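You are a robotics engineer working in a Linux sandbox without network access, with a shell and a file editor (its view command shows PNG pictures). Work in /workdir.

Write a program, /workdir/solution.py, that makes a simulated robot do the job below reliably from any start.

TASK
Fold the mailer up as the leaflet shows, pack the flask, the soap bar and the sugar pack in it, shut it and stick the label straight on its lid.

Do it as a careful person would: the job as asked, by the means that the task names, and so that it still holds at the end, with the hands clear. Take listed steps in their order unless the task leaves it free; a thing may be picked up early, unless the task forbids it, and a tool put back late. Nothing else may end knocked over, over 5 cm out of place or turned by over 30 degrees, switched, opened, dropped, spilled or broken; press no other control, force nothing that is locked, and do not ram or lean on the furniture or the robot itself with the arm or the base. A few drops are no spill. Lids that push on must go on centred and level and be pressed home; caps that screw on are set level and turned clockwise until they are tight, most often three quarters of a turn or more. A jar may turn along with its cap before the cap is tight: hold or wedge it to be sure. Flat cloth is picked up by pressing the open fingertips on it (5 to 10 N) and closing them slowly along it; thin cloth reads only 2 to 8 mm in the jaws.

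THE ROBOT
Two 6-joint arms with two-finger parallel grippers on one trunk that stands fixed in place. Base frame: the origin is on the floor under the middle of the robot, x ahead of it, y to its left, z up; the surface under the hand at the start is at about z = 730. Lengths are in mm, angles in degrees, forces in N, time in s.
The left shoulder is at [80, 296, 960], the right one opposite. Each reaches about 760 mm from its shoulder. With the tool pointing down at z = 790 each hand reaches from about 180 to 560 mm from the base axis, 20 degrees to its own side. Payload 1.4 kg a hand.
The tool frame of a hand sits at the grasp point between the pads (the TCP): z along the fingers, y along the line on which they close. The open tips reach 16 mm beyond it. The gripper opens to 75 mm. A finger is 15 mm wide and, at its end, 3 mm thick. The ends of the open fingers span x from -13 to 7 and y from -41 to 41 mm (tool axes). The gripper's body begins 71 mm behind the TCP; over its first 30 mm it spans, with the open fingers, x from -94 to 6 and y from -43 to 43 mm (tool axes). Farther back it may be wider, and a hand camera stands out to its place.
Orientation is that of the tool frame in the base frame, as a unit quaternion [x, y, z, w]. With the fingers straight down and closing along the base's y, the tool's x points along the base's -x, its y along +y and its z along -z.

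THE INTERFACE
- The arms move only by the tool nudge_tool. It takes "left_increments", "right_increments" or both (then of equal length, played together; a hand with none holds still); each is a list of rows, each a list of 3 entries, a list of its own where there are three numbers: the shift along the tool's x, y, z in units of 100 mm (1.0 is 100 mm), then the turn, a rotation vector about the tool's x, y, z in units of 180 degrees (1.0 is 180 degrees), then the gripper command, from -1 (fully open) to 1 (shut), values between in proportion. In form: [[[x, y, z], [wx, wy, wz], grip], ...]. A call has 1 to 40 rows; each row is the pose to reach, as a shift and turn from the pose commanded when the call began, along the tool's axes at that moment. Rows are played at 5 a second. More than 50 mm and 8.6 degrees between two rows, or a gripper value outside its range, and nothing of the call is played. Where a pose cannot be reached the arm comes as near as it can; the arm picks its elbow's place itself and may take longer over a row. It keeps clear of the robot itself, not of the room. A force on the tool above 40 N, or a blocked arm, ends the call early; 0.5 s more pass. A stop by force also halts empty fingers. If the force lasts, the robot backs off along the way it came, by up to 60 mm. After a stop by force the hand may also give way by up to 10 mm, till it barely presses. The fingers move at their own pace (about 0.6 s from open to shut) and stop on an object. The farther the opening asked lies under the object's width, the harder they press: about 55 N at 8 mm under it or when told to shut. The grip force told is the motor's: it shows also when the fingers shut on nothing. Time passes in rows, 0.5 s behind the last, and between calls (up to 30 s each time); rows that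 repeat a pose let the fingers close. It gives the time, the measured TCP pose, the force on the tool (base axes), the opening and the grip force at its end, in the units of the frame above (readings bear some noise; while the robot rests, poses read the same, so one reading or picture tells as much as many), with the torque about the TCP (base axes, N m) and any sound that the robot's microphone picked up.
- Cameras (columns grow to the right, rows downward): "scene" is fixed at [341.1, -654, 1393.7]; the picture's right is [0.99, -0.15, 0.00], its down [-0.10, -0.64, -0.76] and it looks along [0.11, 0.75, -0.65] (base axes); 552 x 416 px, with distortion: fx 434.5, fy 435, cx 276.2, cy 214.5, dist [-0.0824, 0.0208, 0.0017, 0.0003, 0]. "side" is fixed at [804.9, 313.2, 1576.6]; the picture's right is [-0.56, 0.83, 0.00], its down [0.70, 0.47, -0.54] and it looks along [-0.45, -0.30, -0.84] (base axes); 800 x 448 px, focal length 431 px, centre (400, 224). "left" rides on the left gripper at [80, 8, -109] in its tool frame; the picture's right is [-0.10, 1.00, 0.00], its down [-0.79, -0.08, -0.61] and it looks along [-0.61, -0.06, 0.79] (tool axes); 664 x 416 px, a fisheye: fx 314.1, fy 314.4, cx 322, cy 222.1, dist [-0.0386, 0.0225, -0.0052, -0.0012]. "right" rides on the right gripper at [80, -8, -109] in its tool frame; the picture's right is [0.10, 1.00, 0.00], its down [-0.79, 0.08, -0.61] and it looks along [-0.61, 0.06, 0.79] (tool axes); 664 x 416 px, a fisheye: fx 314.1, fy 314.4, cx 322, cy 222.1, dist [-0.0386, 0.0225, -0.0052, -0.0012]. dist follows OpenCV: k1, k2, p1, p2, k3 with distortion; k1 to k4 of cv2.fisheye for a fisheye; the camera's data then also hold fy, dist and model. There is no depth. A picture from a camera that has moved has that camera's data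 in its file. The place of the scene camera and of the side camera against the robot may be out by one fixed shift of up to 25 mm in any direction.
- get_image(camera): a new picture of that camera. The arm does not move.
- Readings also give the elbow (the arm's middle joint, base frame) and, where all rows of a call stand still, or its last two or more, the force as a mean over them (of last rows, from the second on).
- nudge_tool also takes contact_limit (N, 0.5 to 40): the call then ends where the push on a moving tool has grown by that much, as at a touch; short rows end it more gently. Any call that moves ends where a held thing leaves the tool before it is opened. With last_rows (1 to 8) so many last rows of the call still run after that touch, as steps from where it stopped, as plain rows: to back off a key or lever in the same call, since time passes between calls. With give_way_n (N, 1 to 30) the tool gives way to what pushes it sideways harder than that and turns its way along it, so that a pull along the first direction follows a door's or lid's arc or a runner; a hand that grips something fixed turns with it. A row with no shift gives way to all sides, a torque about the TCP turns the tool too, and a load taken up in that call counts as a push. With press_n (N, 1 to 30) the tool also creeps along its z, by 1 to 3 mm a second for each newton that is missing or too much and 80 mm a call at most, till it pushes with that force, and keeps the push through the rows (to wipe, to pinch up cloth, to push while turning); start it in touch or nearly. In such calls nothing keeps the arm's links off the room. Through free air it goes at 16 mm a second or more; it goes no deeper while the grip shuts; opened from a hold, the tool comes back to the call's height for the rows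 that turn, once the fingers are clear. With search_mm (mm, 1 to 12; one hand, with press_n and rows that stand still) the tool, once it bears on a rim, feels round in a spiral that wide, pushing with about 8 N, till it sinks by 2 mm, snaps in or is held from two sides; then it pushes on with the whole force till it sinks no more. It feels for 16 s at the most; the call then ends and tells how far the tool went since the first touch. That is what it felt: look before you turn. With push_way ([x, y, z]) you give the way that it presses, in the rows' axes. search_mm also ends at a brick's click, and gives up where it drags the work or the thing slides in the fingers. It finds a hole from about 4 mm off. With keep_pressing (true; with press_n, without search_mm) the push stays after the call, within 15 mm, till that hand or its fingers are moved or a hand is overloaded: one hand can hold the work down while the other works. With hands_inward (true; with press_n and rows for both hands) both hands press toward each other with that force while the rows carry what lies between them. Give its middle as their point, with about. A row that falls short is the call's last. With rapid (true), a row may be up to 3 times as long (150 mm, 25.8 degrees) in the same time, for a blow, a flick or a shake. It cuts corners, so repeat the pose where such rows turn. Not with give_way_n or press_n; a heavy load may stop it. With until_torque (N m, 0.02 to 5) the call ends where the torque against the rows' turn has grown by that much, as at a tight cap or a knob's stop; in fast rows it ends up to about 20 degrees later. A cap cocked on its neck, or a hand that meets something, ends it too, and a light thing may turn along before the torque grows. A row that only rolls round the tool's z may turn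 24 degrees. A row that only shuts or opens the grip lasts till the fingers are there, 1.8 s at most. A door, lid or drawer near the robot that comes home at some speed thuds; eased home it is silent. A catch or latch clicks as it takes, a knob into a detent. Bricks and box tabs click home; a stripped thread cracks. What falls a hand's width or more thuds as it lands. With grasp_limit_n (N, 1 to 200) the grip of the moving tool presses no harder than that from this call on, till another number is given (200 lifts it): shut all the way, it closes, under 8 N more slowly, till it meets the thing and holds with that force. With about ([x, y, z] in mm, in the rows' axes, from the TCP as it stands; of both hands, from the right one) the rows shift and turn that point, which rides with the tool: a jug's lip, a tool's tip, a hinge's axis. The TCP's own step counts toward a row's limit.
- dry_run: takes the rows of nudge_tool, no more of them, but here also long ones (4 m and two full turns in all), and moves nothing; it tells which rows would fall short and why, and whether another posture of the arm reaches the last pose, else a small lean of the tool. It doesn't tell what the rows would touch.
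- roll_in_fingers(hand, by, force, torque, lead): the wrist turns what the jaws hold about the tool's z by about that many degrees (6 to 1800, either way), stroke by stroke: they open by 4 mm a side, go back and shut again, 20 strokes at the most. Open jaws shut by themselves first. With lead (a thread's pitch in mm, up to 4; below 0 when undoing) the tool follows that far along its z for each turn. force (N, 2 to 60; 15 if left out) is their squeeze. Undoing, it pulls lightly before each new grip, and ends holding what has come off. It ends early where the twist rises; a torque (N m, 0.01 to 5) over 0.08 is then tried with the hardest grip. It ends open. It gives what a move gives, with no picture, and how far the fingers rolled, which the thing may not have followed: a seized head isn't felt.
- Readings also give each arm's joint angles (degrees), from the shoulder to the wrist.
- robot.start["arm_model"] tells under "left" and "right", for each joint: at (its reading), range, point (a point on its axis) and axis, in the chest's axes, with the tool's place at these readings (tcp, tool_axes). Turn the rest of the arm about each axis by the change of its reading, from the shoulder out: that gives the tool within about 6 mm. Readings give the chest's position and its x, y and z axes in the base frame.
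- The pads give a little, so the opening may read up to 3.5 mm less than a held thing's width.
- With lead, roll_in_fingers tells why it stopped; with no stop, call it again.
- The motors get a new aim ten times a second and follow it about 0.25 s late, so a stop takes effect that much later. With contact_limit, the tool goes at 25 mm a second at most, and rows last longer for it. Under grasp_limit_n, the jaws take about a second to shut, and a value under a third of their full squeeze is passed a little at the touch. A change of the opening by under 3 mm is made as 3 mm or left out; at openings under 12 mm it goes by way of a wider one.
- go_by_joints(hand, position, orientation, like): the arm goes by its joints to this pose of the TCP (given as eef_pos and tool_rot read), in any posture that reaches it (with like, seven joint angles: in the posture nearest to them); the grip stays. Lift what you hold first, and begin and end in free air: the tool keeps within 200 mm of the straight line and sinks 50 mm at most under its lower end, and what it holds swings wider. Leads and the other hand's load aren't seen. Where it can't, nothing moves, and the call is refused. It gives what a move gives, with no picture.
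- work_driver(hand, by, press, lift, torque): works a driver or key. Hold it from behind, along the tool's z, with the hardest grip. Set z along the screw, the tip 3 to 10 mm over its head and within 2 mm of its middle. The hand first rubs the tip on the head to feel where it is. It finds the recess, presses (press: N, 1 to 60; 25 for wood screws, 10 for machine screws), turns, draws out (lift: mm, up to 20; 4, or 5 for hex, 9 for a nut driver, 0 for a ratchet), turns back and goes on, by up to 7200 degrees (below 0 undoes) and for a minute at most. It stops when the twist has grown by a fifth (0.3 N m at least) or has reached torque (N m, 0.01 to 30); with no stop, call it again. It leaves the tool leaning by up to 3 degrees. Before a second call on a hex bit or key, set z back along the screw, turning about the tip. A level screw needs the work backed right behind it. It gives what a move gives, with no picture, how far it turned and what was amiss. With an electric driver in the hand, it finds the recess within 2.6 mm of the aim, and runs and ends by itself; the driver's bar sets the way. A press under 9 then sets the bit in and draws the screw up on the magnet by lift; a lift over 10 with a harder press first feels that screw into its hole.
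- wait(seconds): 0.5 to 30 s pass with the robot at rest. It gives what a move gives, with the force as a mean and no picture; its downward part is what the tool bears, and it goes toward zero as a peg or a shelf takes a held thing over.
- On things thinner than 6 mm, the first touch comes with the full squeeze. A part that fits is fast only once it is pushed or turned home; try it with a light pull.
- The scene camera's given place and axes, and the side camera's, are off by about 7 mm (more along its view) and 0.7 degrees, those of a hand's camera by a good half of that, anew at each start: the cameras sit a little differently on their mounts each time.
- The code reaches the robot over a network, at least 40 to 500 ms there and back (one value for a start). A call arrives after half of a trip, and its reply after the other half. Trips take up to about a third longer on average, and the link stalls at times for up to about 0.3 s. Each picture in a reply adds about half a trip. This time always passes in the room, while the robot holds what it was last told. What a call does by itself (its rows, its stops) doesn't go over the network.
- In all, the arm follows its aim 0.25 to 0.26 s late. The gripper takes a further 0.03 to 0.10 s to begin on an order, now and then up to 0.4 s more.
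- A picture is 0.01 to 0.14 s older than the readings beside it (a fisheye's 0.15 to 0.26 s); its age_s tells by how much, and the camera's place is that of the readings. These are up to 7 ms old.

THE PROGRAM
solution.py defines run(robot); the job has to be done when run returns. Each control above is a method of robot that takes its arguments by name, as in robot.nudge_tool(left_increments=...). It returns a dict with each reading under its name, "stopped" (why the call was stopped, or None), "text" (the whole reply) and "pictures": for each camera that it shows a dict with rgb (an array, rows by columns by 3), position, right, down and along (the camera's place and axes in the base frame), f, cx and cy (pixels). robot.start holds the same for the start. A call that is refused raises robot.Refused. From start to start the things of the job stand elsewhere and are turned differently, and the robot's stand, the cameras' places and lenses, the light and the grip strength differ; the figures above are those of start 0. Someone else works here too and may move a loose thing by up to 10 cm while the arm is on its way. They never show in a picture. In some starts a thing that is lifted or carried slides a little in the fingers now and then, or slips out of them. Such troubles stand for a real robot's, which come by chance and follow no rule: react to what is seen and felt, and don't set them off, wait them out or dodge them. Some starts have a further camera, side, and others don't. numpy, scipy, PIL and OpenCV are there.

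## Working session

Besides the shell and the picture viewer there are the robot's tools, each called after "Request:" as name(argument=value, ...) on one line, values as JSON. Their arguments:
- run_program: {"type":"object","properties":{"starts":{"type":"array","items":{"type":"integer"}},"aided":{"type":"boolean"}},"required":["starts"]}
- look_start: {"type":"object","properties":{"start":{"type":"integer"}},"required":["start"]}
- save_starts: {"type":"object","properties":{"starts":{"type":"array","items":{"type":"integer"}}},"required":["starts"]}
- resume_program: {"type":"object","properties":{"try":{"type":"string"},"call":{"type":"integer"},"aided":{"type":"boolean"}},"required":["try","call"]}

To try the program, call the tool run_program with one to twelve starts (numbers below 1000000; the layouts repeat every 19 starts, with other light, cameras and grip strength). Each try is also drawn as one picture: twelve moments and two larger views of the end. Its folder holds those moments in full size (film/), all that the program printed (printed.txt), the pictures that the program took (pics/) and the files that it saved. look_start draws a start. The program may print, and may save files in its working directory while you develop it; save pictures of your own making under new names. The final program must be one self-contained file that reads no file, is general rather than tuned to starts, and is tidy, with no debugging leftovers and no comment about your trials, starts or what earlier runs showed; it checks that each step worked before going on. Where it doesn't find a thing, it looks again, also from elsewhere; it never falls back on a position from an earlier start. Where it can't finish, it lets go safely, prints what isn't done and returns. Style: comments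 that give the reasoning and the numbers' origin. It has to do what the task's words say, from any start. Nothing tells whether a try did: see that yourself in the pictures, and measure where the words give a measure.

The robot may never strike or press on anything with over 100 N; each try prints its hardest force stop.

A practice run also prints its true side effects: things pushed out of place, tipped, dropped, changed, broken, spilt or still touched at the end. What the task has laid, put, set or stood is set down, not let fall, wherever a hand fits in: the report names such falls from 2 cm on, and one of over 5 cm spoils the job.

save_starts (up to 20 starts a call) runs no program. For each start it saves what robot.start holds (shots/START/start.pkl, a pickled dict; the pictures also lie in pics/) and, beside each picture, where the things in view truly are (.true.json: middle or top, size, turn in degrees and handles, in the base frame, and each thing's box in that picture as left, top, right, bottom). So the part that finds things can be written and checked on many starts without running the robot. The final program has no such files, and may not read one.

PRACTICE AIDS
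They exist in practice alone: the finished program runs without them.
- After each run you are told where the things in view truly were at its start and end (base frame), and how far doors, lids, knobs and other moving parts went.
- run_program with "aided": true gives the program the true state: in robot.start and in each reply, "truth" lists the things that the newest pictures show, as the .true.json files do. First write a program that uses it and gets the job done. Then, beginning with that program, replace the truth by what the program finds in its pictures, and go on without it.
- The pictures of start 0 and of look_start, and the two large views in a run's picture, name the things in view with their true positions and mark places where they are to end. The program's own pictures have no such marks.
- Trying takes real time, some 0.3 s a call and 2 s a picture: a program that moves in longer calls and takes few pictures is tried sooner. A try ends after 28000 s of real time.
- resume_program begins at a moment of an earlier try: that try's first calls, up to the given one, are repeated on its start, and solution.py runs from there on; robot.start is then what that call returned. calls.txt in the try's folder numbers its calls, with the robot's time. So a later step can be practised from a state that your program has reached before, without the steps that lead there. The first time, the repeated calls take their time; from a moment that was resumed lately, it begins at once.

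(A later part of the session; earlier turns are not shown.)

Request:
run_program(starts=[82,68,93,47,75,38,39,42,67,50,71,54], aided=true)

```text
start 82: the program ran to its end; ended at 2267 s after 838 calls; force stops 0; side effects: none; picture: runs/098_start82/film.png
truly, at the start (base frame, mm): mailer middle [334.0, -68.0, 731.0], turned -99.0 degrees; flask middle [465.0, 206.0, 740.0], turned -18.0 degrees; mailer inside top [338.0, -68.0, 733.0], turned -99.0 degrees; soap bar middle [653.0, 300.0, 740.0], turned 170.0 degrees; sugar pack middle [236.0, 383.0, 740.0], turned 83.0 degrees; label middle [301.0, -401.0, 805.0], turned -102.0 degrees; mailer front wall middle [245.0, -54.0, 731.0], turned to 0.0 degrees (shut 90.0, open 0.0); mailer left inner wall middle [365.0, 134.0, 731.0], turned to 0.0 degrees (shut 90.0, open 0.0); mailer back wall middle [423.0, -82.0, 731.0], turned to -0.0 degrees (shut 90.0, open 0.0); mailer right outer wall middle [313.0, -201.0, 731.0], turned to -0.0 degrees (shut 90.0, open 0.0); mailer left wall top middle [360.0, 100.0, 731.0], turned to 0.0 degrees (shut 90.0, open 0.0); mailer right front ear middle [226.0, -179.0, 731.0], turned to -0.0 degrees (shut 90.0, open 0.0); mailer right back ear middle [402.0, -206.0, 731.0], turned to 0.0 degrees (shut 90.0, open 0.0); mailer right wall top middle [308.0, -236.0, 731.0], turned to 0.0 degrees (shut 90.0, open 0.0); mailer left outer wall middle [355.0, 66.0, 731.0], turned to -0.0 degrees (shut 90.0, open 0.0); mailer left front ear middle [265.0, 71.0, 731.0], turned to -0.0 degrees (shut 90.0, open 0.0)
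truly, at the end (base frame, mm): mailer middle [389.0, -14.0, 731.0], turned -89.0 degrees; flask middle [397.0, -17.0, 743.0], turned 0.0 degrees; mailer inside top [393.0, -14.0, 733.0], turned -89.0 degrees; soap bar middle [399.0, -70.0, 743.0], turned -177.0 degrees; sugar pack middle [400.0, 40.0, 743.0], turned 0.0 degrees; label middle [393.0, -28.0, 794.0], turned -90.0 degrees; label feeder middle [360.0, -413.0, 767.0], turned -102.0 degrees; mailer right wall top middle [390.0, -114.0, 795.0], turned to 80.5 degrees (shut 90.0, open 0.0); mailer left wall top middle [388.0, 86.0, 795.0], turned to 80.7 degrees (shut 90.0, open 0.0); mailer right front ear middle [357.0, -115.0, 762.0], turned to 89.5 degrees (shut 90.0, open 0.0); mailer right outer wall middle [390.0, -118.0, 763.0], turned to 89.6 degrees (shut 90.0, open 0.0); mailer right inner wall middle [390.0, -111.0, 765.0], turned to 98.7 degrees (shut 90.0, open 0.0); mailer right lid wing middle [391.0, -104.0, 769.0], turned to 95.8 degrees (shut 90.0, open 0.0); mailer left front ear middle [355.0, 85.0, 762.0], turned to 89.5 degrees (shut 90.0, open 0.0); mailer left outer wall middle [388.0, 89.0, 763.0], turned to 89.6 degrees (shut 90.0, open 0.0); mailer left inner wall middle [388.0, 82.0, 765.0], turned to 98.6 degrees (shut 90.0, open 0.0)
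truly, parts that move: mailer front wall turns from 90 (shut) to 0 (open) degrees: 0 at the start, 0 to 141.2 on the way, 89.4 at the end; mailer left inner wall turns from 90 (shut) to 0 (open) degrees: 0 at the start, -9 to 121 on the way, 98.6 at the end; mailer back wall turns from 90 (shut) to 0 (open) degrees: -0 at the start, -0.1 to 91.3 on the way, 91 at the end; mailer right outer wall turns from 90 (shut) to 0 (open) degrees: -0 at the start, -0 to 90.4 on the way, 89.6 at the end; mailer left wall top turns from 90 (shut) to 0 (open) degrees: 0 at the start, -2.8 to 97.7 on the way, 80.7 at the end; mailer right front ear turns from 90 (shut) to 0 (open) degrees: -0 at the start, -10.2 to 172 on the way, 89.5 at the end; mailer right back ear turns from 90 (shut) to 0 (open) degrees: 0 at the start, 0 to 172 on the way, 89.5 at the end; mailer right wall top turns from 90 (shut) to 0 (open) degrees: 0 at the start, -2.9 to 108.5 on the way, 80.5 at the end

start 68: the program ran to its end; ended at 2098 s after 831 calls; force stops 0; side effects: none; picture: runs/098_start68/film.png
truly, at the start (base frame, mm): mailer middle [330.0, -24.0, 732.0], turned -73.0 degrees; flask middle [256.0, 361.0, 740.0], turned -165.0 degrees; mailer inside top [334.0, -23.0, 733.0], turned -73.0 degrees; soap bar middle [439.0, 330.0, 740.0], turned -91.0 degrees; sugar pack middle [508.0, 229.0, 740.0], turned 16.0 degrees; label middle [283.0, -303.0, 805.0], turned -111.0 degrees; mailer left back ear middle [379.0, 122.0, 732.0], turned to 0.0 degrees (shut 90.0, open 0.0); mailer left inner wall middle [271.0, 171.0, 732.0], turned to 0.0 degrees (shut 90.0, open 0.0); mailer left lid wing middle [469.0, 138.0, 732.0], turned to 0.0 degrees (shut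 90.0, open 0.0); mailer left wall top middle [281.0, 138.0, 732.0], turned to 0.0 degrees (shut 90.0, open 0.0); mailer left outer wall middle [291.0, 105.0, 732.0], turned to 0.0 degrees (shut 90.0, open 0.0); mailer front wall middle [244.0, -50.0, 732.0], turned to 0.0 degrees (shut 90.0, open 0.0); mailer right front ear middle [282.0, -171.0, 732.0], turned to 0.0 degrees (shut 90.0, open 0.0); mailer right outer wall middle [369.0, -153.0, 732.0], turned to 0.0 degrees (shut 90.0, open 0.0); mailer left front ear middle [208.0, 71.0, 732.0], turned to 0.0 degrees (shut 90.0, open 0.0); mailer right wall top middle [380.0, -187.0, 732.0], turned to -0.0 degrees (shut 90.0, open 0.0)
truly, at the end (base frame, mm): mailer middle [337.0, 46.0, 732.0], turned -73.0 degrees; flask middle [344.0, 44.0, 743.0], turned -164.0 degrees; mailer inside top [341.0, 47.0, 733.0], turned -73.0 degrees; soap bar middle [370.0, -6.0, 743.0], turned 19.0 degrees; sugar pack middle [337.0, 100.0, 743.0], turned 14.0 degrees; label middle [283.0, -303.0, 805.0], turned -111.0 degrees; mailer lid middle [338.0, 46.0, 795.0], turned to 88.9 degrees (shut 90.0, open 0.0); mailer tuck flap middle [283.0, 29.0, 767.0], turned to 90.7 degrees (shut 90.0, open 0.0); mailer left lid wing middle [304.0, 154.0, 805.0], turned to -25.7 degrees (shut 90.0, open 0.0); mailer front wall middle [281.0, 28.0, 763.0], turned to 89.2 degrees (shut 90.0, open 0.0); mailer left wall top middle [308.0, 142.0, 794.0], turned to 94.9 degrees (shut 90.0, open 0.0); mailer left front ear middle [276.0, 132.0, 762.0], turned to 89.5 degrees (shut 90.0, open 0.0); mailer right wall top middle [367.0, -50.0, 795.0], turned to 81.0 degrees (shut 90.0, open 0.0); mailer left inner wall middle [309.0, 138.0, 763.0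], turned to 84.4 degrees (shut 90.0, open 0.0); mailer left outer wall middle [307.0, 145.0, 763.0], turned to 89.5 degrees (shut 90.0, open 0.0); mailer right lid wing middle [364.0, -41.0, 771.0], turned to 93.1 degrees (shut 90.0, open 0.0)
truly, parts that move: mailer left back ear turns from 90 (shut) to 0 (open) degrees: 0 at the start, 0 to 170.1 on the way, 89.5 at the end; mailer left inner wall turns from 90 (shut) to 0 (open) degrees: 0 at the start, 0 to 121.1 on the way, 84.4 at the end; mailer left lid wing turns from 90 (shut) to 0 (open) degrees: 0 at the start, -25.7 to 35.2 on the way, -25.7 at the end; mailer left wall top turns from 90 (shut) to 0 (open) degrees: 0 at the start, -2.8 to 99.9 on the way, 94.9 at the end; mailer left outer wall turns from 90 (shut) to 0 (open) degrees: 0 at the start, -0.4 to 90.4 on the way, 89.5 at the end; mailer front wall turns from 90 (shut) to 0 (open) degrees: 0 at the start, 0 to 141.8 on the way, 89.2 at the end; mailer right front ear turns from 90 (shut) to 0 (open) degrees: 0 at the start, -11.6 to 172 on the way, 89.5 at the end; mailer right outer wall turns from 90 (shut) to 0 (open) degrees: 0 at the start, 0 to 89.8 on the way, 89.6 at the end

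start 93: the program ran to its end; ended at 2151 s after 783 calls; force stops 0; side effects: none; picture: runs/098_start93/film.png
truly, at the start (base frame, mm): mailer middle [272.0, 58.0, 731.0], turned -86.0 degrees; flask middle [428.0, 362.0, 740.0], turned -63.0 degrees; mailer inside top [276.0, 58.0, 733.0], turned -86.0 degrees; soap bar middle [545.0, 387.0, 740.0], turned -166.0 degrees; sugar pack middle [405.0, 496.0, 740.0], turned 137.0 degrees; label middle [462.0, -276.0, 805.0], turned -110.0 degrees; mailer front wall middle [182.0, 51.0, 731.0], turned to -0.0 degrees (shut 90.0, open 0.0); mailer back wall middle [362.0, 65.0, 731.0], turned to -0.0 degrees (shut 90.0, open 0.0); mailer right outer wall middle [282.0, -77.0, 731.0], turned to -0.0 degrees (shut 90.0, open 0.0); mailer right front ear middle [192.0, -75.0, 731.0], turned to -0.0 degrees (shut 90.0, open 0.0); mailer right back ear middle [370.0, -61.0, 731.0], turned to 0.0 degrees (shut 90.0, open 0.0); mailer right wall top middle [284.0, -111.0, 731.0], turned to 0.0 degrees (shut 90.0, open 0.0); mailer left outer wall middle [262.0, 193.0, 731.0], turned to -0.0 degrees (shut 90.0, open 0.0); mailer right inner wall middle [287.0, -146.0, 731.0], turned to 0.0 degrees (shut 90.0, open 0.0); mailer left front ear middle [174.0, 177.0, 731.0], turned to -0.0 degrees (shut 90.0, open 0.0); mailer left back ear middle [351.0, 190.0, 731.0], turned to 0.0 degrees (shut 90.0, open 0.0)
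truly, at the end (base frame, mm): mailer middle [347.0, 43.0, 731.0], turned -90.0 degrees; flask middle [357.0, 42.0, 743.0], turned 1.0 degrees; mailer inside top [351.0, 43.0, 733.0], turned -90.0 degrees; soap bar middle [360.0, -13.0, 743.0], turned 179.0 degrees; sugar pack middle [367.0, 102.0, 743.0], turned 176.0 degrees; label middle [348.0, 29.0, 794.0], turned -90.0 degrees; mailer left wall top middle [347.0, 144.0, 795.0], turned to 80.8 degrees (shut 90.0, open 0.0); label feeder middle [518.0, -297.0, 767.0], turned -110.0 degrees; mailer left outer wall middle [347.0, 147.0, 763.0], turned to 89.6 degrees (shut 90.0, open 0.0); mailer left front ear middle [314.0, 144.0, 762.0], turned to 89.5 degrees (shut 90.0, open 0.0); mailer left inner wall middle [347.0, 140.0, 765.0], turned to 98.4 degrees (shut 90.0, open 0.0); mailer left lid wing middle [348.0, 133.0, 769.0], turned to 95.7 degrees (shut 90.0, open 0.0); mailer left back ear middle [379.0, 143.0, 761.0], turned to 89.5 degrees (shut 90.0, open 0.0); mailer right wall top middle [347.0, -57.0, 795.0], turned to 80.6 degrees (shut 90.0, open 0.0); mailer lid middle [347.0, 43.0, 792.0], turned to 91.4 degrees (shut 90.0, open 0.0); mailer right outer wall middle [347.0, -60.0, 763.0], turned to 89.6 degrees (shut 90.0, open 0.0)
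truly, parts that move: mailer front wall turns from 90 (shut) to 0 (open) degrees: -0 at the start, -0 to 141.3 on the way, 89.4 at the end; mailer back wall turns from 90 (shut) to 0 (open) degrees: -0 at the start, -0 to 91.2 on the way, 90.9 at the end; mailer right outer wall turns from 90 (shut) to 0 (open) degrees: -0 at the start, -0.1 to 90.4 on the way, 89.6 at the end; mailer right front ear turns from 90 (shut) to 0 (open) degrees: -0 at the start, -10.6 to 172 on the way, 89.5 at the end; mailer right back ear turns from 90 (shut) to 0 (open) degrees: 0 at the start, 0 to 169.8 on the way, 89.5 at the end; mailer right wall top turns from 90 (shut) to 0 (open) degrees: 0 at the start, -3.1 to 101.3 on the way, 80.6 at the end; mailer left outer wall turns from 90 (shut) to 0 (open) degrees: -0 at the start, -0.1 to 90.4 on the way, 89.6 at the end; mailer right inner wall turns from 90 (shut) to 0 (open) degrees: 0 at the start, 0 to 113 on the way, 98.6 at the end

start 47: the program ran to its end; ended at 2453 s after 974 calls; force stops 1, the hardest at 40 N; side effects: none; picture: runs/098_start47/film.png
truly, at the start (base frame, mm): mailer middle [243.0, 152.0, 731.0], turned -82.0 degrees; flask middle [220.0, 512.0, 740.0], turned 95.0 degrees; mailer inside top [247.0, 153.0, 733.0], turned -82.0 degrees; soap bar middle [499.0, 383.0, 740.0], turned 90.0 degrees; sugar pack middle [399.0, 474.0, 740.0], turned -50.0 degrees; label middle [378.0, -180.0, 805.0], turned -91.0 degrees; mailer right outer wall middle [261.0, 18.0, 731.0], turned to -0.0 degrees (shut 90.0, open 0.0); mailer right wall top middle [266.0, -16.0, 731.0], turned to 0.0 degrees (shut 90.0, open 0.0); mailer right inner wall middle [270.0, -50.0, 731.0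], turned to 0.0 degrees (shut 90.0, open 0.0); mailer right back ear middle [348.0, 39.0, 731.0], turned to 0.0 degrees (shut 90.0, open 0.0); mailer right front ear middle [172.0, 16.0, 731.0], turned to -0.0 degrees (shut 90.0, open 0.0); mailer back wall middle [333.0, 164.0, 731.0], turned to -0.0 degrees (shut 90.0, open 0.0); mailer left inner wall middle [217.0, 355.0, 731.0], turned to 0.0 degrees (shut 90.0, open 0.0); mailer front wall middle [154.0, 140.0, 731.0], turned to 0.0 degrees (shut 90.0, open 0.0); mailer right lid wing middle [437.0, 61.0, 731.0], turned to 0.0 degrees (shut 90.0, open 0.0); mailer left back ear middle [315.0, 289.0, 731.0], turned to 0.0 degrees (shut 90.0, open 0.0)
truly, at the end (base frame, mm): mailer middle [338.0, 49.0, 732.0], turned -74.0 degrees; flask middle [348.0, 51.0, 743.0], turned 14.0 degrees; mailer inside top [342.0, 51.0, 733.0], turned -74.0 degrees; soap bar middle [364.0, -3.0, 743.0], turned 16.0 degrees; sugar pack middle [341.0, 107.0, 743.0], turned 13.0 degrees; label middle [344.0, 37.0, 796.0], turned -74.0 degrees; mailer left lid wing middle [307.0, 158.0, 805.0], turned to -25.7 degrees (shut 90.0, open 0.0); mailer left wall top middle [311.0, 146.0, 794.0], turned to 94.9 degrees (shut 90.0, open 0.0); mailer left back ear middle [342.0, 155.0, 761.0], turned to 89.5 degrees (shut 90.0, open 0.0); mailer left outer wall middle [310.0, 149.0, 763.0], turned to 89.5 degrees (shut 90.0, open 0.0); label feeder middle [438.0, -180.0, 767.0], turned -91.0 degrees; mailer left inner wall middle [312.0, 142.0, 763.0], turned to 84.4 degrees (shut 90.0, open 0.0); mailer lid middle [339.0, 50.0, 795.0], turned to 89.2 degrees (shut 90.0, open 0.0); mailer right wall top middle [365.0, -47.0, 795.0],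 turned to 80.7 degrees (shut 90.0, open 0.0); mailer back wall middle [395.0, 65.0, 763.0], turned to 90.8 degrees (shut 90.0, open 0.0); mailer right outer wall middle [366.0, -50.0, 763.0], turned to 89.6 degrees (shut 90.0, open 0.0)
truly, parts that move: mailer right outer wall turns from 90 (shut) to 0 (open) degrees: -0 at the start, -0.1 to 90.3 on the way, 89.6 at the end; mailer right wall top turns from 90 (shut) to 0 (open) degrees: 0 at the start, -3 to 97.2 on the way, 80.7 at the end; mailer right inner wall turns from 90 (shut) to 0 (open) degrees: 0 at the start, 0 to 120.8 on the way, 98.6 at the end; mailer right back ear turns from 90 (shut) to 0 (open) degrees: 0 at the start, 0 to 168.1 on the way, 89.5 at the end; mailer right front ear turns from 90 (shut) to 0 (open) degrees: -0 at the start, -12.6 to 172 on the way, 89.5 at the end; mailer back wall turns from 90 (shut) to 0 (open) degrees: -0 at the start, -0.2 to 91.2 on the way, 90.8 at the end; mailer left inner wall turns from 90 (shut) to 0 (open) degrees: 0 at the start, 0 to 142.9 on the way, 84.4 at the end; mailer front wall turns from 90 (shut) to 0 (open) degrees: 0 at the start, 0 to 142.3 on the way, 89.4 at the end

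start 75: the program ran to its end; ended at 2196 s after 880 calls; force stops 0; side effects: none; picture: runs/098_start75/film.png
truly, at the start (base frame, mm): mailer middle [319.0, 78.0, 731.0], turned -95.0 degrees; flask middle [308.0, 396.0, 740.0], turned -51.0 degrees; mailer inside top [323.0, 77.0, 733.0], turned -95.0 degrees; soap bar middle [447.0, 454.0, 740.0], turned -7.0 degrees; sugar pack middle [563.0, 371.0, 740.0], turned 5.0 degrees; label middle [403.0, -198.0, 805.0], turned -64.0 degrees; mailer left inner wall middle [336.0, 281.0, 731.0], turned to 0.0 degrees (shut 90.0, open 0.0); mailer right front ear middle [219.0, -40.0, 731.0], turned to -0.0 degrees (shut 90.0, open 0.0); mailer right outer wall middle [307.0, -57.0, 731.0], turned to -0.0 degrees (shut 90.0, open 0.0); mailer left wall top middle [334.0, 247.0, 731.0], turned to 0.0 degrees (shut 90.0, open 0.0); mailer front wall middle [229.0, 86.0, 731.0], turned to 0.0 degrees (shut 90.0, open 0.0); mailer right wall top middle [304.0, -91.0, 731.0], turned to 0.0 degrees (shut 90.0, open 0.0); mailer left outer wall middle [331.0, 212.0, 731.0], turned to -0.0 degrees (shut 90.0, open 0.0); mailer right inner wall middle [301.0, -126.0, 731.0], turned to 0.0 degrees (shut 90.0, open 0.0); mailer left front ear middle [241.0, 211.0, 731.0], turned to -0.0 degrees (shut 90.0, open 0.0); mailer right back ear middle [397.0, -56.0, 731.0], turned to 0.0 degrees (shut 90.0, open 0.0)
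truly, at the end (base frame, mm): mailer middle [336.0, 70.0, 731.0], turned -94.0 degrees; mailer inside top [340.0, 69.0, 733.0], turned -94.0 degrees; soap bar middle [347.0, 12.0, 743.0], turned -4.0 degrees; sugar pack middle [352.0, 122.0, 743.0], turned -6.0 degrees; label middle [339.0, 53.0, 794.0], turned -94.0 degrees; mailer left wall top middle [343.0, 169.0, 795.0], turned to 82.4 degrees (shut 90.0, open 0.0); mailer left outer wall middle [344.0, 173.0, 763.0], turned to 89.6 degrees (shut 90.0, open 0.0); mailer left front ear middle [310.0, 172.0, 762.0], turned to 89.5 degrees (shut 90.0, open 0.0); mailer left inner wall middle [343.0, 166.0, 764.0], turned to 96.9 degrees (shut 90.0, open 0.0); mailer left lid wing middle [344.0, 159.0, 769.0], turned to 94.5 degrees (shut 90.0, open 0.0); mailer left back ear middle [376.0, 167.0, 761.0], turned to 89.5 degrees (shut 90.0, open 0.0); label feeder middle [456.0, -171.0, 767.0], turned -64.0 degrees; mailer lid middle [337.0, 70.0, 792.0], turned to 91.4 degrees (shut 90.0, open 0.0); red hose coupling middle [50.0, -499.0, 737.0], turned 90.0 degrees; mailer front wall middle [277.0, 74.0, 763.0], turned to 89.4 degrees (shut 90.0, open 0.0); mailer tuck flap middle [280.0, 74.0, 762.0], turned to 88.2 degrees (shut 90.0, open 0.0)
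truly, parts that move: mailer left inner wall turns from 90 (shut) to 0 (open) degrees: 0 at the start, 0 to 120.1 on the way, 96.9 at the end; mailer right front ear turns from 90 (shut) to 0 (open) degrees: -0 at the start, -11.2 to 172 on the way, 89.5 at the end; mailer right outer wall turns from 90 (shut) to 0 (open) degrees: -0 at the start, -0.1 to 89.7 on the way, 89.6 at the end; mailer left wall top turns from 90 (shut) to 0 (open) degrees: 0 at the start, -2.9 to 101.4 on the way, 82.4 at the end; mailer front wall turns from 90 (shut) to 0 (open) degrees: 0 at the start, 0 to 141.6 on the way, 89.4 at the end; mailer right wall top turns from 90 (shut) to 0 (open) degrees: 0 at the start, -2.7 to 101.4 on the way, 81.7 at the end; mailer left outer wall turns from 90 (shut) to 0 (open) degrees: -0 at the start, -0 to 90.4 on the way, 89.6 at the end; mailer right inner wall turns from 90 (shut) to 0 (open) degrees: 0 at the start, 0 to 122.9 on the way, 97.6 at the end

start 38: the program ran to its end; ended at 2037 s after 800 calls; force stops 0; side effects: none; picture: runs/098_start38/film.png
truly, at the start (base frame, mm): mailer middle [371.0, 35.0, 731.0], turned -127.0 degrees; flask middle [413.0, 320.0, 740.0], turned -149.0 degrees; mailer inside top [374.0, 33.0, 733.0], turned -127.0 degrees; soap bar middle [638.0, 232.0, 740.0], turned -177.0 degrees; sugar pack middle [545.0, 276.0, 740.0], turned 113.0 degrees; label middle [491.0, -295.0, 805.0], turned -98.0 degrees; mailer right outer wall middle [290.0, -72.0, 731.0], turned to -0.0 degrees (shut 90.0, open 0.0); mailer right wall top middle [268.0, -100.0, 731.0], turned to 0.0 degrees (shut 90.0, open 0.0); mailer right front ear middle [224.0, -12.0, 731.0], turned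 to -0.0 degrees (shut 90.0, open 0.0); mailer right inner wall middle [248.0, -128.0, 731.0], turned to 0.0 degrees (shut 90.0, open 0.0); mailer right back ear middle [366.0, -119.0, 731.0], turned to 0.0 degrees (shut 90.0, open 0.0); mailer front wall middle [299.0, 90.0, 731.0], turned to 0.0 degrees (shut 90.0, open 0.0); mailer left front ear middle [376.0, 190.0, 731.0], turned to -0.0 degrees (shut 90.0, open 0.0); mailer back wall middle [443.0, -20.0, 731.0], turned to -0.0 degrees (shut 90.0, open 0.0); mailer right lid wing middle [445.0, -165.0, 731.0], turned to 0.0 degrees (shut 90.0, open 0.0); mailer left outer wall middle [453.0, 143.0, 731.0], turned to -0.0 degrees (shut 90.0, open 0.0)
truly, at the end (base frame, mm): mailer middle [383.0, -17.0, 731.0], turned -97.0 degrees; flask middle [393.0, -18.0, 743.0], turned 173.0 degrees; mailer inside top [387.0, -17.0, 733.0], turned -97.0 degrees; soap bar middle [385.0, -73.0, 743.0], turned 173.0 degrees; sugar pack middle [402.0, 38.0, 743.0], turned 171.0 degrees; label middle [380.0, -32.0, 794.0], turned -98.0 degrees; mailer right wall top middle [371.0, -116.0, 795.0], turned to 81.2 degrees (shut 90.0, open 0.0); label feeder middle [550.0, -303.0, 767.0], turned -98.0 degrees; mailer right outer wall middle [370.0, -119.0, 763.0], turned to 89.6 degrees (shut 90.0, open 0.0); mailer right front ear middle [338.0, -112.0, 762.0], turned to 89.5 degrees (shut 90.0, open 0.0); mailer right inner wall middle [371.0, -112.0, 765.0], turned to 98.1 degrees (shut 90.0, open 0.0); mailer right back ear middle [403.0, -120.0, 761.0], turned to 89.5 degrees (shut 90.0, open 0.0); mailer right lid wing middle [373.0, -105.0, 769.0], turned to 96.6 degrees (shut 90.0, open 0.0); mailer left wall top middle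 [396.0, 83.0, 795.0], turned to 81.6 degrees (shut 90.0, open 0.0); mailer left front ear middle [363.0, 87.0, 762.0], turned to 89.5 degrees (shut 90.0, open 0.0); mailer left outer wall middle [396.0, 86.0, 763.0], turned to 89.6 degrees (shut 90.0, open 0.0)
truly, parts that move: mailer right outer wall turns from 90 (shut) to 0 (open) degrees: -0 at the start, -0 to 89.9 on the way, 89.6 at the end; mailer right wall top turns from 90 (shut) to 0 (open) degrees: 0 at the start, -2.9 to 99.8 on the way, 81.2 at the end; mailer right front ear turns from 90 (shut) to 0 (open) degrees: -0 at the start, -10.4 to 172 on the way, 89.5 at the end; mailer right inner wall turns from 90 (shut) to 0 (open) degrees: 0 at the start, 0 to 119.8 on the way, 98.1 at the end; mailer right back ear turns from 90 (shut) to 0 (open) degrees: 0 at the start, 0 to 169.7 on the way, 89.5 at the end; mailer front wall turns from 90 (shut) to 0 (open) degrees: 0 at the start, 0 to 141.2 on the way, 89.4 at the end; mailer left front ear turns from 90 (shut) to 0 (open) degrees: -0 at the start, -10.4 to 172 on the way, 89.5 at the end; mailer back wall turns from 90 (shut) to 0 (open) degrees: -0 at the start, -0.1 to 91.2 on the way, 90.9 at the end

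start 39: the program ran to its end; ended at 2025 s after 729 calls; force stops 0; side effects: none; picture: runs/098_start39/film.png
truly, at the start (base frame, mm): mailer middle [359.0, 7.0, 731.0], turned -103.0 degrees; flask middle [289.0, 307.0, 740.0], turned -63.0 degrees; mailer inside top [363.0, 6.0, 733.0], turned -103.0 degrees; soap bar middle [563.0, 183.0, 740.0], turned 19.0 degrees; sugar pack middle [430.0, 386.0, 740.0], turned -178.0 degrees; label middle [481.0, -375.0, 805.0], turned -118.0 degrees; mailer right outer wall middle [328.0, -125.0, 731.0], turned to -0.0 degrees (shut 90.0, open 0.0); mailer right wall top middle [320.0, -159.0, 731.0], turned to 0.0 degrees (shut 90.0, open 0.0); mailer right front ear middle [243.0, -96.0, 731.0], turned to -0.0 degrees (shut 90.0, open 0.0); mailer right inner wall middle [312.0, -192.0, 731.0], turned to 0.0 degrees (shut 90.0, open 0.0); mailer right back ear middle [417.0, -137.0, 731.0], turned to 0.0 degrees (shut 90.0, open 0.0); mailer front wall middle [271.0, 27.0, 731.0], turned to 0.0 degrees (shut 90.0, open 0.0); mailer back wall middle [447.0, -14.0, 731.0], turned to -0.0 degrees (shut 90.0, open 0.0); mailer left front ear middle [301.0, 150.0, 731.0], turned to -0.0 degrees (shut 90.0, open 0.0); mailer right lid wing middle [508.0, -147.0, 731.0], turned to 0.0 degrees (shut 90.0, open 0.0); mailer left wall top middle [398.0, 172.0, 731.0], turned to 0.0 degrees (shut 90.0, open 0.0)
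truly, at the end (base frame, mm): mailer middle [376.0, -21.0, 731.0], turned -92.0 degrees; flask middle [385.0, -23.0, 743.0], turned -1.0 degrees; mailer inside top [380.0, -21.0, 733.0], turned -92.0 degrees; soap bar middle [385.0, -79.0, 743.0], turned -1.0 degrees; sugar pack middle [390.0, 33.0, 743.0], turned 175.0 degrees; label middle [376.0, -34.0, 794.0], turned -91.0 degrees; label feeder middle [534.0, -403.0, 767.0], turned -118.0 degrees; mailer right wall top middle [373.0, -121.0, 795.0], turned to 81.1 degrees (shut 90.0, open 0.0); mailer right front ear middle [340.0, -120.0, 762.0], turned to 89.5 degrees (shut 90.0, open 0.0); mailer right outer wall middle [373.0, -125.0, 763.0], turned to 89.6 degrees (shut 90.0, open 0.0); mailer right inner wall middle [373.0, -118.0, 765.0], turned to 98.2 degrees (shut 90.0, open 0.0); mailer right lid wing middle [374.0, -111.0, 769.0], turned to 95.2 degrees (shut 90.0, open 0.0); mailer right back ear middle [405.0, -122.0, 761.0], turned to 89.5 degrees (shut 90.0, open 0.0); mailer left wall top middle [380.0, 79.0, 795.0], turned to 82.7 degrees (shut 90.0, open 0.0); mailer left front ear middle [347.0, 80.0, 762.0], turned to 89.5 degrees (shut 90.0, open 0.0); mailer left outer wall middle [380.0, 82.0, 763.0], turned to 89.6 degrees (shut 90.0, open 0.0)
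truly, parts that move: mailer right outer wall turns from 90 (shut) to 0 (open) degrees: -0 at the start, -0 to 90.4 on the way, 89.6 at the end; mailer right wall top turns from 90 (shut) to 0 (open) degrees: 0 at the start, -3.1 to 101.1 on the way, 81.1 at the end; mailer right front ear turns from 90 (shut) to 0 (open) degrees: -0 at the start, -10.1 to 172 on the way, 89.5 at the end; mailer right inner wall turns from 90 (shut) to 0 (open) degrees: 0 at the start, -0.1 to 111.6 on the way, 98.2 at the end; mailer right back ear turns from 90 (shut) to 0 (open) degrees: 0 at the start, 0 to 171.9 on the way, 89.5 at the end; mailer front wall turns from 90 (shut) to 0 (open) degrees: 0 at the start, 0 to 141.1 on the way, 89.5 at the end; mailer back wall turns from 90 (shut) to 0 (open) degrees: -0 at the start, -0.1 to 91.2 on the way, 90.9 at the end; mailer left front ear turns from 90 (shut) to 0 (open) degrees: -0 at the start, -10.1 to 172 on the way, 89.5 at the end

start 42: the program ran to its end; ended at 2107 s after 904 calls; force stops 0; side effects: none; picture: runs/098_start42/film.png
truly, at the start (base frame, mm): mailer middle [370.0, -72.0, 731.0], turned -112.0 degrees; flask middle [427.0, 319.0, 740.0], turned -148.0 degrees; mailer inside top [373.0, -74.0, 733.0], turned -112.0 degrees; soap bar middle [370.0, 218.0, 740.0], turned -178.0 degrees; sugar pack middle [587.0, 138.0, 740.0], turned 60.0 degrees; label middle [586.0, -353.0, 805.0], turned -101.0 degrees; mailer left front ear middle [333.0, 78.0, 731.0], turned to -0.0 degrees (shut 90.0, open 0.0); mailer left inner wall middle [445.0, 118.0, 731.0], turned to 0.0 degrees (shut 90.0, open 0.0); mailer left wall top middle [432.0, 86.0, 731.0], turned to 0.0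 degrees (shut 90.0, open 0.0); mailer right outer wall middle [320.0, -198.0, 731.0], turned to -0.0 degrees (shut 90.0, open 0.0); mailer left outer wall middle [420.0, 53.0, 731.0], turned to -0.0 degrees (shut 90.0, open 0.0); mailer right front ear middle [240.0, -156.0, 731.0], turned to -0.0 degrees (shut 90.0, open 0.0); mailer right wall top middle [307.0, -230.0, 731.0], turned to 0.0 degrees (shut 90.0, open 0.0); mailer front wall middle [286.0, -39.0, 731.0], turned to 0.0 degrees (shut 90.0, open 0.0); mailer right inner wall middle [294.0, -262.0, 731.0], turned to 0.0 degrees (shut 90.0, open 0.0); mailer right back ear middle [406.0, -222.0, 731.0], turned to 0.0 degrees (shut 90.0, open 0.0)
truly, at the end (base frame, mm): mailer middle [402.0, -29.0, 731.0], turned -92.0 degrees; flask middle [410.0, -27.0, 743.0], turned 178.0 degrees; mailer inside top [406.0, -29.0, 733.0], turned -92.0 degrees; soap bar middle [411.0, -84.0, 743.0], turned 178.0 degrees; sugar pack middle [425.0, 21.0, 743.0], turned 178.0 degrees; label middle [404.0, -47.0, 794.0], turned -93.0 degrees; mailer right wall top middle [397.0, -129.0, 795.0], turned to 80.7 degrees (shut 90.0, open 0.0); mailer right front ear middle [365.0, -128.0, 762.0], turned to 89.5 degrees (shut 90.0, open 0.0); mailer right outer wall middle [397.0, -133.0, 763.0], turned to 89.6 degrees (shut 90.0, open 0.0); mailer right inner wall middle [398.0, -126.0, 765.0], turned to 98.5 degrees (shut 90.0, open 0.0); mailer right lid wing middle [399.0, -119.0, 769.0], turned to 96.4 degrees (shut 90.0, open 0.0); mailer right back ear middle [430.0, -131.0, 761.0], turned to 89.6 degrees (shut 90.0, open 0.0); mailer left wall top middle [406.0, 71.0, 795.0], turned to 82.0 degrees (shut 90.0, open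 0.0); mailer left front ear middle [373.0, 72.0, 762.0], turned to 89.5 degrees (shut 90.0, open 0.0); mailer left outer wall middle [406.0, 74.0, 763.0], turned to 89.6 degrees (shut 90.0, open 0.0); label feeder middle [645.0, -364.0, 767.0], turned -101.0 degrees
truly, parts that move: mailer left front ear turns from 90 (shut) to 0 (open) degrees: -0 at the start, -12.2 to 172 on the way, 89.5 at the end; mailer left inner wall turns from 90 (shut) to 0 (open) degrees: 0 at the start, 0 to 140.7 on the way, 97.2 at the end; mailer left wall top turns from 90 (shut) to 0 (open) degrees: 0 at the start, -2.7 to 99.9 on the way, 82 at the end; mailer right outer wall turns from 90 (shut) to 0 (open) degrees: -0 at the start, -0 to 90.4 on the way, 89.6 at the end; mailer left outer wall turns from 90 (shut) to 0 (open) degrees: -0 at the start, -0 to 90.4 on the way, 89.6 at the end; mailer right front ear turns from 90 (shut) to 0 (open) degrees: -0 at the start, -12.2 to 172 on the way, 89.5 at the end; mailer right wall top turns from 90 (shut) to 0 (open) degrees: 0 at the start, -2.9 to 101 on the way, 80.7 at the end; mailer front wall turns from 90 (shut) to 0 (open) degrees: 0 at the start, 0 to 142.1 on the way, 89.5 at the end

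start 67: the program ran to its end; ended at 2190 s after 790 calls; force stops 0; side effects: none; picture: runs/098_start67/film.png
truly, at the start (base frame, mm): mailer middle [388.0, 133.0, 731.0], turned -85.0 degrees; flask middle [510.0, 386.0, 740.0], turned 2.0 degrees; mailer inside top [392.0, 133.0, 733.0], turned -85.0 degrees; soap bar middle [648.0, 418.0, 740.0], turned -75.0 degrees; sugar pack middle [582.0, 526.0, 740.0], turned -6.0 degrees; label middle [456.0, -204.0, 805.0], turned -100.0 degrees; label feeder middle [515.0, -215.0, 767.0], turned -100.0 degrees; mailer right inner wall middle [406.0, -70.0, 731.0], turned to 0.0 degrees (shut 90.0, open 0.0); mailer left inner wall middle [371.0, 336.0, 731.0], turned to 0.0 degrees (shut 90.0, open 0.0); mailer left wall top middle [374.0, 302.0, 731.0], turned to 0.0 degrees (shut 90.0, open 0.0); mailer right wall top middle [403.0, -36.0, 731.0], turned to 0.0 degrees (shut 90.0, open 0.0); mailer left front ear middle [289.0, 251.0, 731.0], turned to -0.0 degrees (shut 90.0, open 0.0); mailer left outer wall middle [377.0, 268.0, 731.0], turned to -0.0 degrees (shut 90.0, open 0.0); mailer right outer wall middle [400.0, -1.0, 731.0], turned to -0.0 degrees (shut 90.0, open 0.0)
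truly, at the end (base frame, mm): mailer middle [337.0, 54.0, 731.0], turned -91.0 degrees; flask middle [344.0, 52.0, 743.0], turned -2.0 degrees; mailer inside top [341.0, 54.0, 733.0], turned -91.0 degrees; soap bar middle [348.0, -3.0, 743.0], turned 1.0 degrees; sugar pack middle [346.0, 109.0, 743.0], turned -5.0 degrees; label middle [341.0, 40.0, 794.0], turned -92.0 degrees; mailer left wall top middle [339.0, 154.0, 795.0], turned to 81.4 degrees (shut 90.0, open 0.0); mailer left outer wall middle [339.0, 157.0, 763.0], turned to 89.6 degrees (shut 90.0, open 0.0); mailer left front ear middle [306.0, 155.0, 762.0], turned to 89.5 degrees (shut 90.0, open 0.0); mailer left inner wall middle [339.0, 150.0, 765.0], turned to 97.9 degrees (shut 90.0, open 0.0); mailer left lid wing middle [340.0, 144.0, 769.0], turned to 94.9 degrees (shut 90.0, open 0.0); mailer left back ear middle [372.0, 153.0, 761.0], turned to 89.5 degrees (shut 90.0, open 0.0); red hose coupling middle [100.0, -499.0, 737.0], turned 90.0 degrees; label feeder middle [515.0, -215.0, 767.0], turned -100.0 degrees; mailer lid middle [338.0, 54.0, 792.0], turned to 91.4 degrees (shut 90.0, open 0.0); mailer right wall top middle [335.0, -46.0, 795.0], turned to 81.5 degrees (shut 90.0, open 0.0)
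truly, parts that move: mailer right inner wall turns from 90 (shut) to 0 (open) degrees: 0 at the start, 0 to 122.6 on the way, 97.8 at the end; mailer left inner wall turns from 90 (shut) to 0 (open) degrees: 0 at the start, 0 to 123.1 on the way, 97.9 at the end; mailer left wall top turns from 90 (shut) to 0 (open) degrees: 0 at the start, -2.7 to 100.6 on the way, 81.4 at the end; mailer right wall top turns from 90 (shut) to 0 (open) degrees: 0 at the start, -3 to 102.5 on the way, 81.5 at the end; mailer left front ear turns from 90 (shut) to 0 (open) degrees: -0 at the start, -9.7 to 172 on the way, 89.5 at the end; mailer left outer wall turns from 90 (shut) to 0 (open) degrees: -0 at the start, -0.1 to 90.4 on the way, 89.6 at the end; mailer right outer wall turns from 90 (shut) to 0 (open) degrees: -0 at the start, -0.1 to 89.7 on the way, 89.6 at the end; mailer left back ear turns from 90 (shut) to 0 (open) degrees: 0 at the start, 0 to 172 on the way, 89.5 at the end

start 50: the program ran to its end; ended at 1946 s after 770 calls; force stops 0; side effects: none; picture: runs/098_start50/film.png
truly, at the start (base frame, mm): mailer middle [333.0, 29.0, 731.0], turned -96.0 degrees; flask middle [311.0, 352.0, 740.0], turned 73.0 degrees; mailer inside top [337.0, 28.0, 733.0], turned -96.0 degrees; soap bar middle [614.0, 364.0, 740.0], turned 105.0 degrees; sugar pack middle [465.0, 290.0, 740.0], turned -25.0 degrees; label middle [519.0, -341.0, 805.0], turned -88.0 degrees; mailer right front ear middle [231.0, -87.0, 731.0], turned to -0.0 degrees (shut 90.0, open 0.0); mailer front wall middle [243.0, 38.0, 731.0], turned to 0.0 degrees (shut 90.0, open 0.0); mailer right outer wall middle [318.0, -106.0, 731.0], turned to -0.0 degrees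 (shut 90.0, open 0.0); mailer right wall top middle [315.0, -140.0, 731.0], turned to 0.0 degrees (shut 90.0, open 0.0); mailer left inner wall middle [355.0, 231.0, 731.0], turned to 0.0 degrees (shut 90.0, open 0.0); mailer left wall top middle [351.0, 197.0, 731.0], turned to 0.0 degrees (shut 90.0, open 0.0); mailer left outer wall middle [347.0, 163.0, 731.0], turned to -0.0 degrees (shut 90.0, open 0.0); mailer left front ear middle [258.0, 163.0, 731.0], turned to -0.0 degrees (shut 90.0, open 0.0); mailer right inner wall middle [311.0, -174.0, 731.0], turned to 0.0 degrees (shut 90.0, open 0.0); mailer right back ear middle [408.0, -106.0, 731.0], turned to 0.0 degrees (shut 90.0, open 0.0)
truly, at the end (base frame, mm): mailer middle [378.0, -36.0, 731.0], turned -92.0 degrees; flask middle [388.0, -39.0, 743.0], turned -2.0 degrees; mailer inside top [382.0, -36.0, 733.0], turned -92.0 degrees; soap bar middle [390.0, -93.0, 743.0], turned -179.0 degrees; sugar pack middle [391.0, 18.0, 743.0], turned -5.0 degrees; label middle [383.0, -49.0, 794.0], turned -92.0 degrees; mailer right wall top middle [375.0, -136.0, 795.0], turned to 80.7 degrees (shut 90.0, open 0.0); mailer right front ear middle [342.0, -135.0, 762.0], turned to 89.5 degrees (shut 90.0, open 0.0); mailer right outer wall middle [375.0, -139.0, 763.0], turned to 89.6 degrees (shut 90.0, open 0.0); mailer right inner wall middle [375.0, -132.0, 765.0], turned to 98.5 degrees (shut 90.0, open 0.0); mailer right lid wing middle [376.0, -125.0, 769.0], turned to 97.3 degrees (shut 90.0, open 0.0); mailer right back ear middle [407.0, -137.0, 761.0], turned to 89.5 degrees (shut 90.0, open 0.0); label feeder middle [579.0, -338.0, 767.0], turned -88.0 degrees; mailer left wall top middle [381.0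, 65.0, 795.0], turned to 81.6 degrees (shut 90.0, open 0.0); mailer left front ear middle [348.0, 65.0, 762.0], turned to 89.5 degrees (shut 90.0, open 0.0); mailer left outer wall middle [381.0, 68.0, 763.0], turned to 89.6 degrees (shut 90.0, open 0.0)
truly, parts that move: mailer right front ear turns from 90 (shut) to 0 (open) degrees: -0 at the start, -9.8 to 172 on the way, 89.5 at the end; mailer front wall turns from 90 (shut) to 0 (open) degrees: 0 at the start, 0 to 141 on the way, 89.4 at the end; mailer right outer wall turns from 90 (shut) to 0 (open) degrees: -0 at the start, -0.5 to 90.4 on the way, 89.6 at the end; mailer right wall top turns from 90 (shut) to 0 (open) degrees: 0 at the start, -2.9 to 101.6 on the way, 80.7 at the end; mailer left inner wall turns from 90 (shut) to 0 (open) degrees: 0 at the start, 0 to 120.9 on the way, 97.7 at the end; mailer left wall top turns from 90 (shut) to 0 (open) degrees: 0 at the start, -2.9 to 100.6 on the way, 81.6 at the end; mailer left outer wall turns from 90 (shut) to 0 (open) degrees: -0 at the start, -0.1 to 90.5 on the way, 89.6 at the end; mailer left front ear turns from 90 (shut) to 0 (open) degrees: -0 at the start, -9.8 to 172 on the way, 89.5 at the end

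start 71: the program ran to its end; ended at 2405 s after 890 calls; force stops 0; side effects: none; picture: runs/098_start71/film.png
truly, at the start (base frame, mm): mailer middle [293.0, 25.0, 731.0], turned -83.0 degrees; flask middle [424.0, 407.0, 740.0], turned -174.0 degrees; mailer inside top [297.0, 25.0, 733.0], turned -83.0 degrees; soap bar middle [433.0, 320.0, 740.0], turned -9.0 degrees; sugar pack middle [551.0, 390.0, 740.0], turned -122.0 degrees; label middle [458.0, -243.0, 805.0], turned -107.0 degrees; mailer front wall middle [204.0, 14.0, 731.0], turned to 0.0 degrees (shut 90.0, open 0.0); mailer right outer wall middle [309.0, -109.0, 731.0], turned to -0.0 degrees (shut 90.0, open 0.0); mailer right front ear middle [219.0, -111.0, 731.0], turned to -0.0 degrees (shut 90.0, open 0.0); mailer right wall top middle [313.0, -144.0, 731.0], turned to 0.0 degrees (shut 90.0, open 0.0); mailer back wall middle [383.0, 35.0, 731.0], turned to -0.0 degrees (shut 90.0, open 0.0); mailer left inner wall middle [270.0, 227.0, 731.0], turned to 0.0 degrees (shut 90.0, open 0.0); mailer right back ear middle [396.0, -91.0, 731.0], turned to 0.0 degrees (shut 90.0, open 0.0); mailer right inner wall middle [317.0, -178.0, 731.0], turned to 0.0 degrees (shut 90.0, open 0.0); mailer left wall top middle [274.0, 193.0, 731.0], turned to 0.0 degrees (shut 90.0, open 0.0); mailer left outer wall middle [278.0, 159.0, 731.0], turned to -0.0 degrees (shut 90.0, open 0.0)
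truly, at the end (base frame, mm): mailer middle [337.0, 33.0, 731.0], turned -98.0 degrees; flask middle [340.0, 29.0, 743.0], turned 172.0 degrees; mailer inside top [341.0, 32.0, 733.0], turned -98.0 degrees; soap bar middle [344.0, -27.0, 743.0], turned -4.0 degrees; sugar pack middle [354.0, 84.0, 743.0], turned 171.0 degrees; label middle [339.0, 19.0, 794.0], turned -98.0 degrees; mailer left wall top middle [351.0, 132.0, 795.0], turned to 80.9 degrees (shut 90.0, open 0.0); label feeder middle [515.0, -260.0, 767.0], turned -107.0 degrees; mailer left front ear middle [318.0, 137.0, 762.0], turned to 89.5 degrees (shut 90.0, open 0.0); mailer left outer wall middle [351.0, 135.0, 763.0], turned to 89.6 degrees (shut 90.0, open 0.0); mailer left inner wall middle [350.0, 128.0, 765.0], turned to 98.4 degrees (shut 90.0, open 0.0); mailer left lid wing middle [350.0, 122.0, 769.0], turned to 95.2 degrees (shut 90.0, open 0.0); mailer left back ear middle [383.0, 127.0, 761.0], turned to 89.5 degrees (shut 90.0, open 0.0); mailer right wall top middle [323.0, -66.0, 795.0], turned to 80.6 degrees (shut 90.0, open 0.0); mailer right outer wall middle [323.0, -70.0, 763.0], turned to 89.6 degrees (shut 90.0, open 0.0); mailer right back ear middle [355.0, -71.0, 761.0], turned to 89.5 degrees (shut 90.0, open 0.0)
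truly, parts that move: mailer front wall turns from 90 (shut) to 0 (open) degrees: 0 at the start, 0 to 141.3 on the way, 89.4 at the end; mailer right outer wall turns from 90 (shut) to 0 (open) degrees: -0 at the start, -0.1 to 90.4 on the way, 89.6 at the end; mailer right front ear turns from 90 (shut) to 0 (open) degrees: -0 at the start, -10.4 to 172 on the way, 89.5 at the end; mailer right wall top turns from 90 (shut) to 0 (open) degrees: 0 at the start, -2.8 to 104.1 on the way, 80.6 at the end; mailer back wall turns from 90 (shut) to 0 (open) degrees: -0 at the start, -0.1 to 91.2 on the way, 90.9 at the end; mailer left inner wall turns from 90 (shut) to 0 (open) degrees: 0 at the start, -13.9 to 121.1 on the way, 98.4 at the end; mailer right back ear turns from 90 (shut) to 0 (open) degrees: 0 at the start, 0 to 172 on the way, 89.5 at the end; mailer right inner wall turns from 90 (shut) to 0 (open) degrees: 0 at the start, -16 to 141.1 on the way, 98.7 at the end

start 54: the program ran to its end; ended at 2266 s after 832 calls; force stops 1, the hardest at 40 N; side effects: none; picture: runs/098_start54/film.png
truly, at the start (base frame, mm): mailer middle [297.0, -54.0, 731.0], turned -94.0 degrees; flask middle [224.0, 393.0, 740.0], turned -83.0 degrees; mailer inside top [301.0, -55.0, 733.0], turned -94.0 degrees; soap bar middle [386.0, 279.0, 740.0], turned -96.0 degrees; sugar pack middle [275.0, 270.0, 740.0], turned 72.0 degrees; label middle [326.0, -383.0, 805.0], turned -118.0 degrees; mailer front wall middle [207.0, -49.0, 731.0], turned to 0.0 degrees (shut 90.0, open 0.0); mailer back wall middle [387.0, -60.0, 731.0], turned to -0.0 degrees (shut 90.0, open 0.0); mailer left outer wall middle [305.0, 80.0, 731.0], turned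 to -0.0 degrees (shut 90.0, open 0.0); mailer left front ear middle [216.0, 77.0, 731.0], turned to -0.0 degrees (shut 90.0, open 0.0); mailer right outer wall middle [288.0, -189.0, 731.0], turned to -0.0 degrees (shut 90.0, open 0.0); mailer right front ear middle [200.0, -175.0, 731.0], turned to -0.0 degrees (shut 90.0, open 0.0); mailer left wall top middle [308.0, 115.0, 731.0], turned to 0.0 degrees (shut 90.0, open 0.0); mailer left back ear middle [394.0, 66.0, 731.0], turned to 0.0 degrees (shut 90.0, open 0.0); mailer right back ear middle [378.0, -186.0, 731.0], turned to 0.0 degrees (shut 90.0, open 0.0); mailer right wall top middle [286.0, -224.0, 731.0], turned to 0.0 degrees (shut 90.0, open 0.0)
truly, at the end (base frame, mm): mailer middle [390.0, 18.0, 731.0], turned -87.0 degrees; flask middle [397.0, 19.0, 743.0], turned -178.0 degrees; mailer inside top [394.0, 18.0, 733.0], turned -87.0 degrees; soap bar middle [407.0, -37.0, 743.0], turned 2.0 degrees; sugar pack middle [402.0, 76.0, 743.0], turned 1.0 degrees; label middle [391.0, 6.0, 794.0], turned -89.0 degrees; label feeder middle [379.0, -411.0, 767.0], turned -118.0 degrees; mailer left wall top middle [385.0, 118.0, 795.0], turned to 81.6 degrees (shut 90.0, open 0.0); mailer left front ear middle [352.0, 116.0, 762.0], turned to 89.5 degrees (shut 90.0, open 0.0); mailer left outer wall middle [385.0, 121.0, 763.0], turned to 89.6 degrees (shut 90.0, open 0.0); mailer left inner wall middle [386.0, 114.0, 764.0], turned to 97.6 degrees (shut 90.0, open 0.0); mailer left lid wing middle [387.0, 107.0, 769.0], turned to 97.2 degrees (shut 90.0, open 0.0); mailer left back ear middle [418.0, 119.0, 761.0], turned to 89.5 degrees (shut 90.0, open 0.0); mailer right wall top middle [394.0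, -82.0, 795.0], turned to 81.7 degrees (shut 90.0, open 0.0); mailer right front ear middle [361.0, -84.0, 762.0], turned to 89.5 degrees (shut 90.0, open 0.0); mailer right outer wall middle [394.0, -86.0, 763.0], turned to 89.6 degrees (shut 90.0, open 0.0)
truly, parts that move: mailer front wall turns from 90 (shut) to 0 (open) degrees: 0 at the start, 0 to 142 on the way, 89.4 at the end; mailer back wall turns from 90 (shut) to 0 (open) degrees: -0 at the start, -0.3 to 91.2 on the way, 90.9 at the end; mailer left outer wall turns from 90 (shut) to 0 (open) degrees: -0 at the start, -0.9 to 90.4 on the way, 89.6 at the end; mailer left front ear turns from 90 (shut) to 0 (open) degrees: -0 at the start, -12 to 172 on the way, 89.5 at the end; mailer right outer wall turns from 90 (shut) to 0 (open) degrees: -0 at the start, -0.8 to 90.4 on the way, 89.6 at the end; mailer right front ear turns from 90 (shut) to 0 (open) degrees: -0 at the start, -12 to 172 on the way, 89.5 at the end; mailer left wall top turns from 90 (shut) to 0 (open) degrees: 0 at the start, -2.9 to 100.5 on the way, 81.6 at the end; mailer left back ear turns from 90 (shut) to 0 (open) degrees: 0 at the start, 0 to 171.8 on the way, 89.5 at the end
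```

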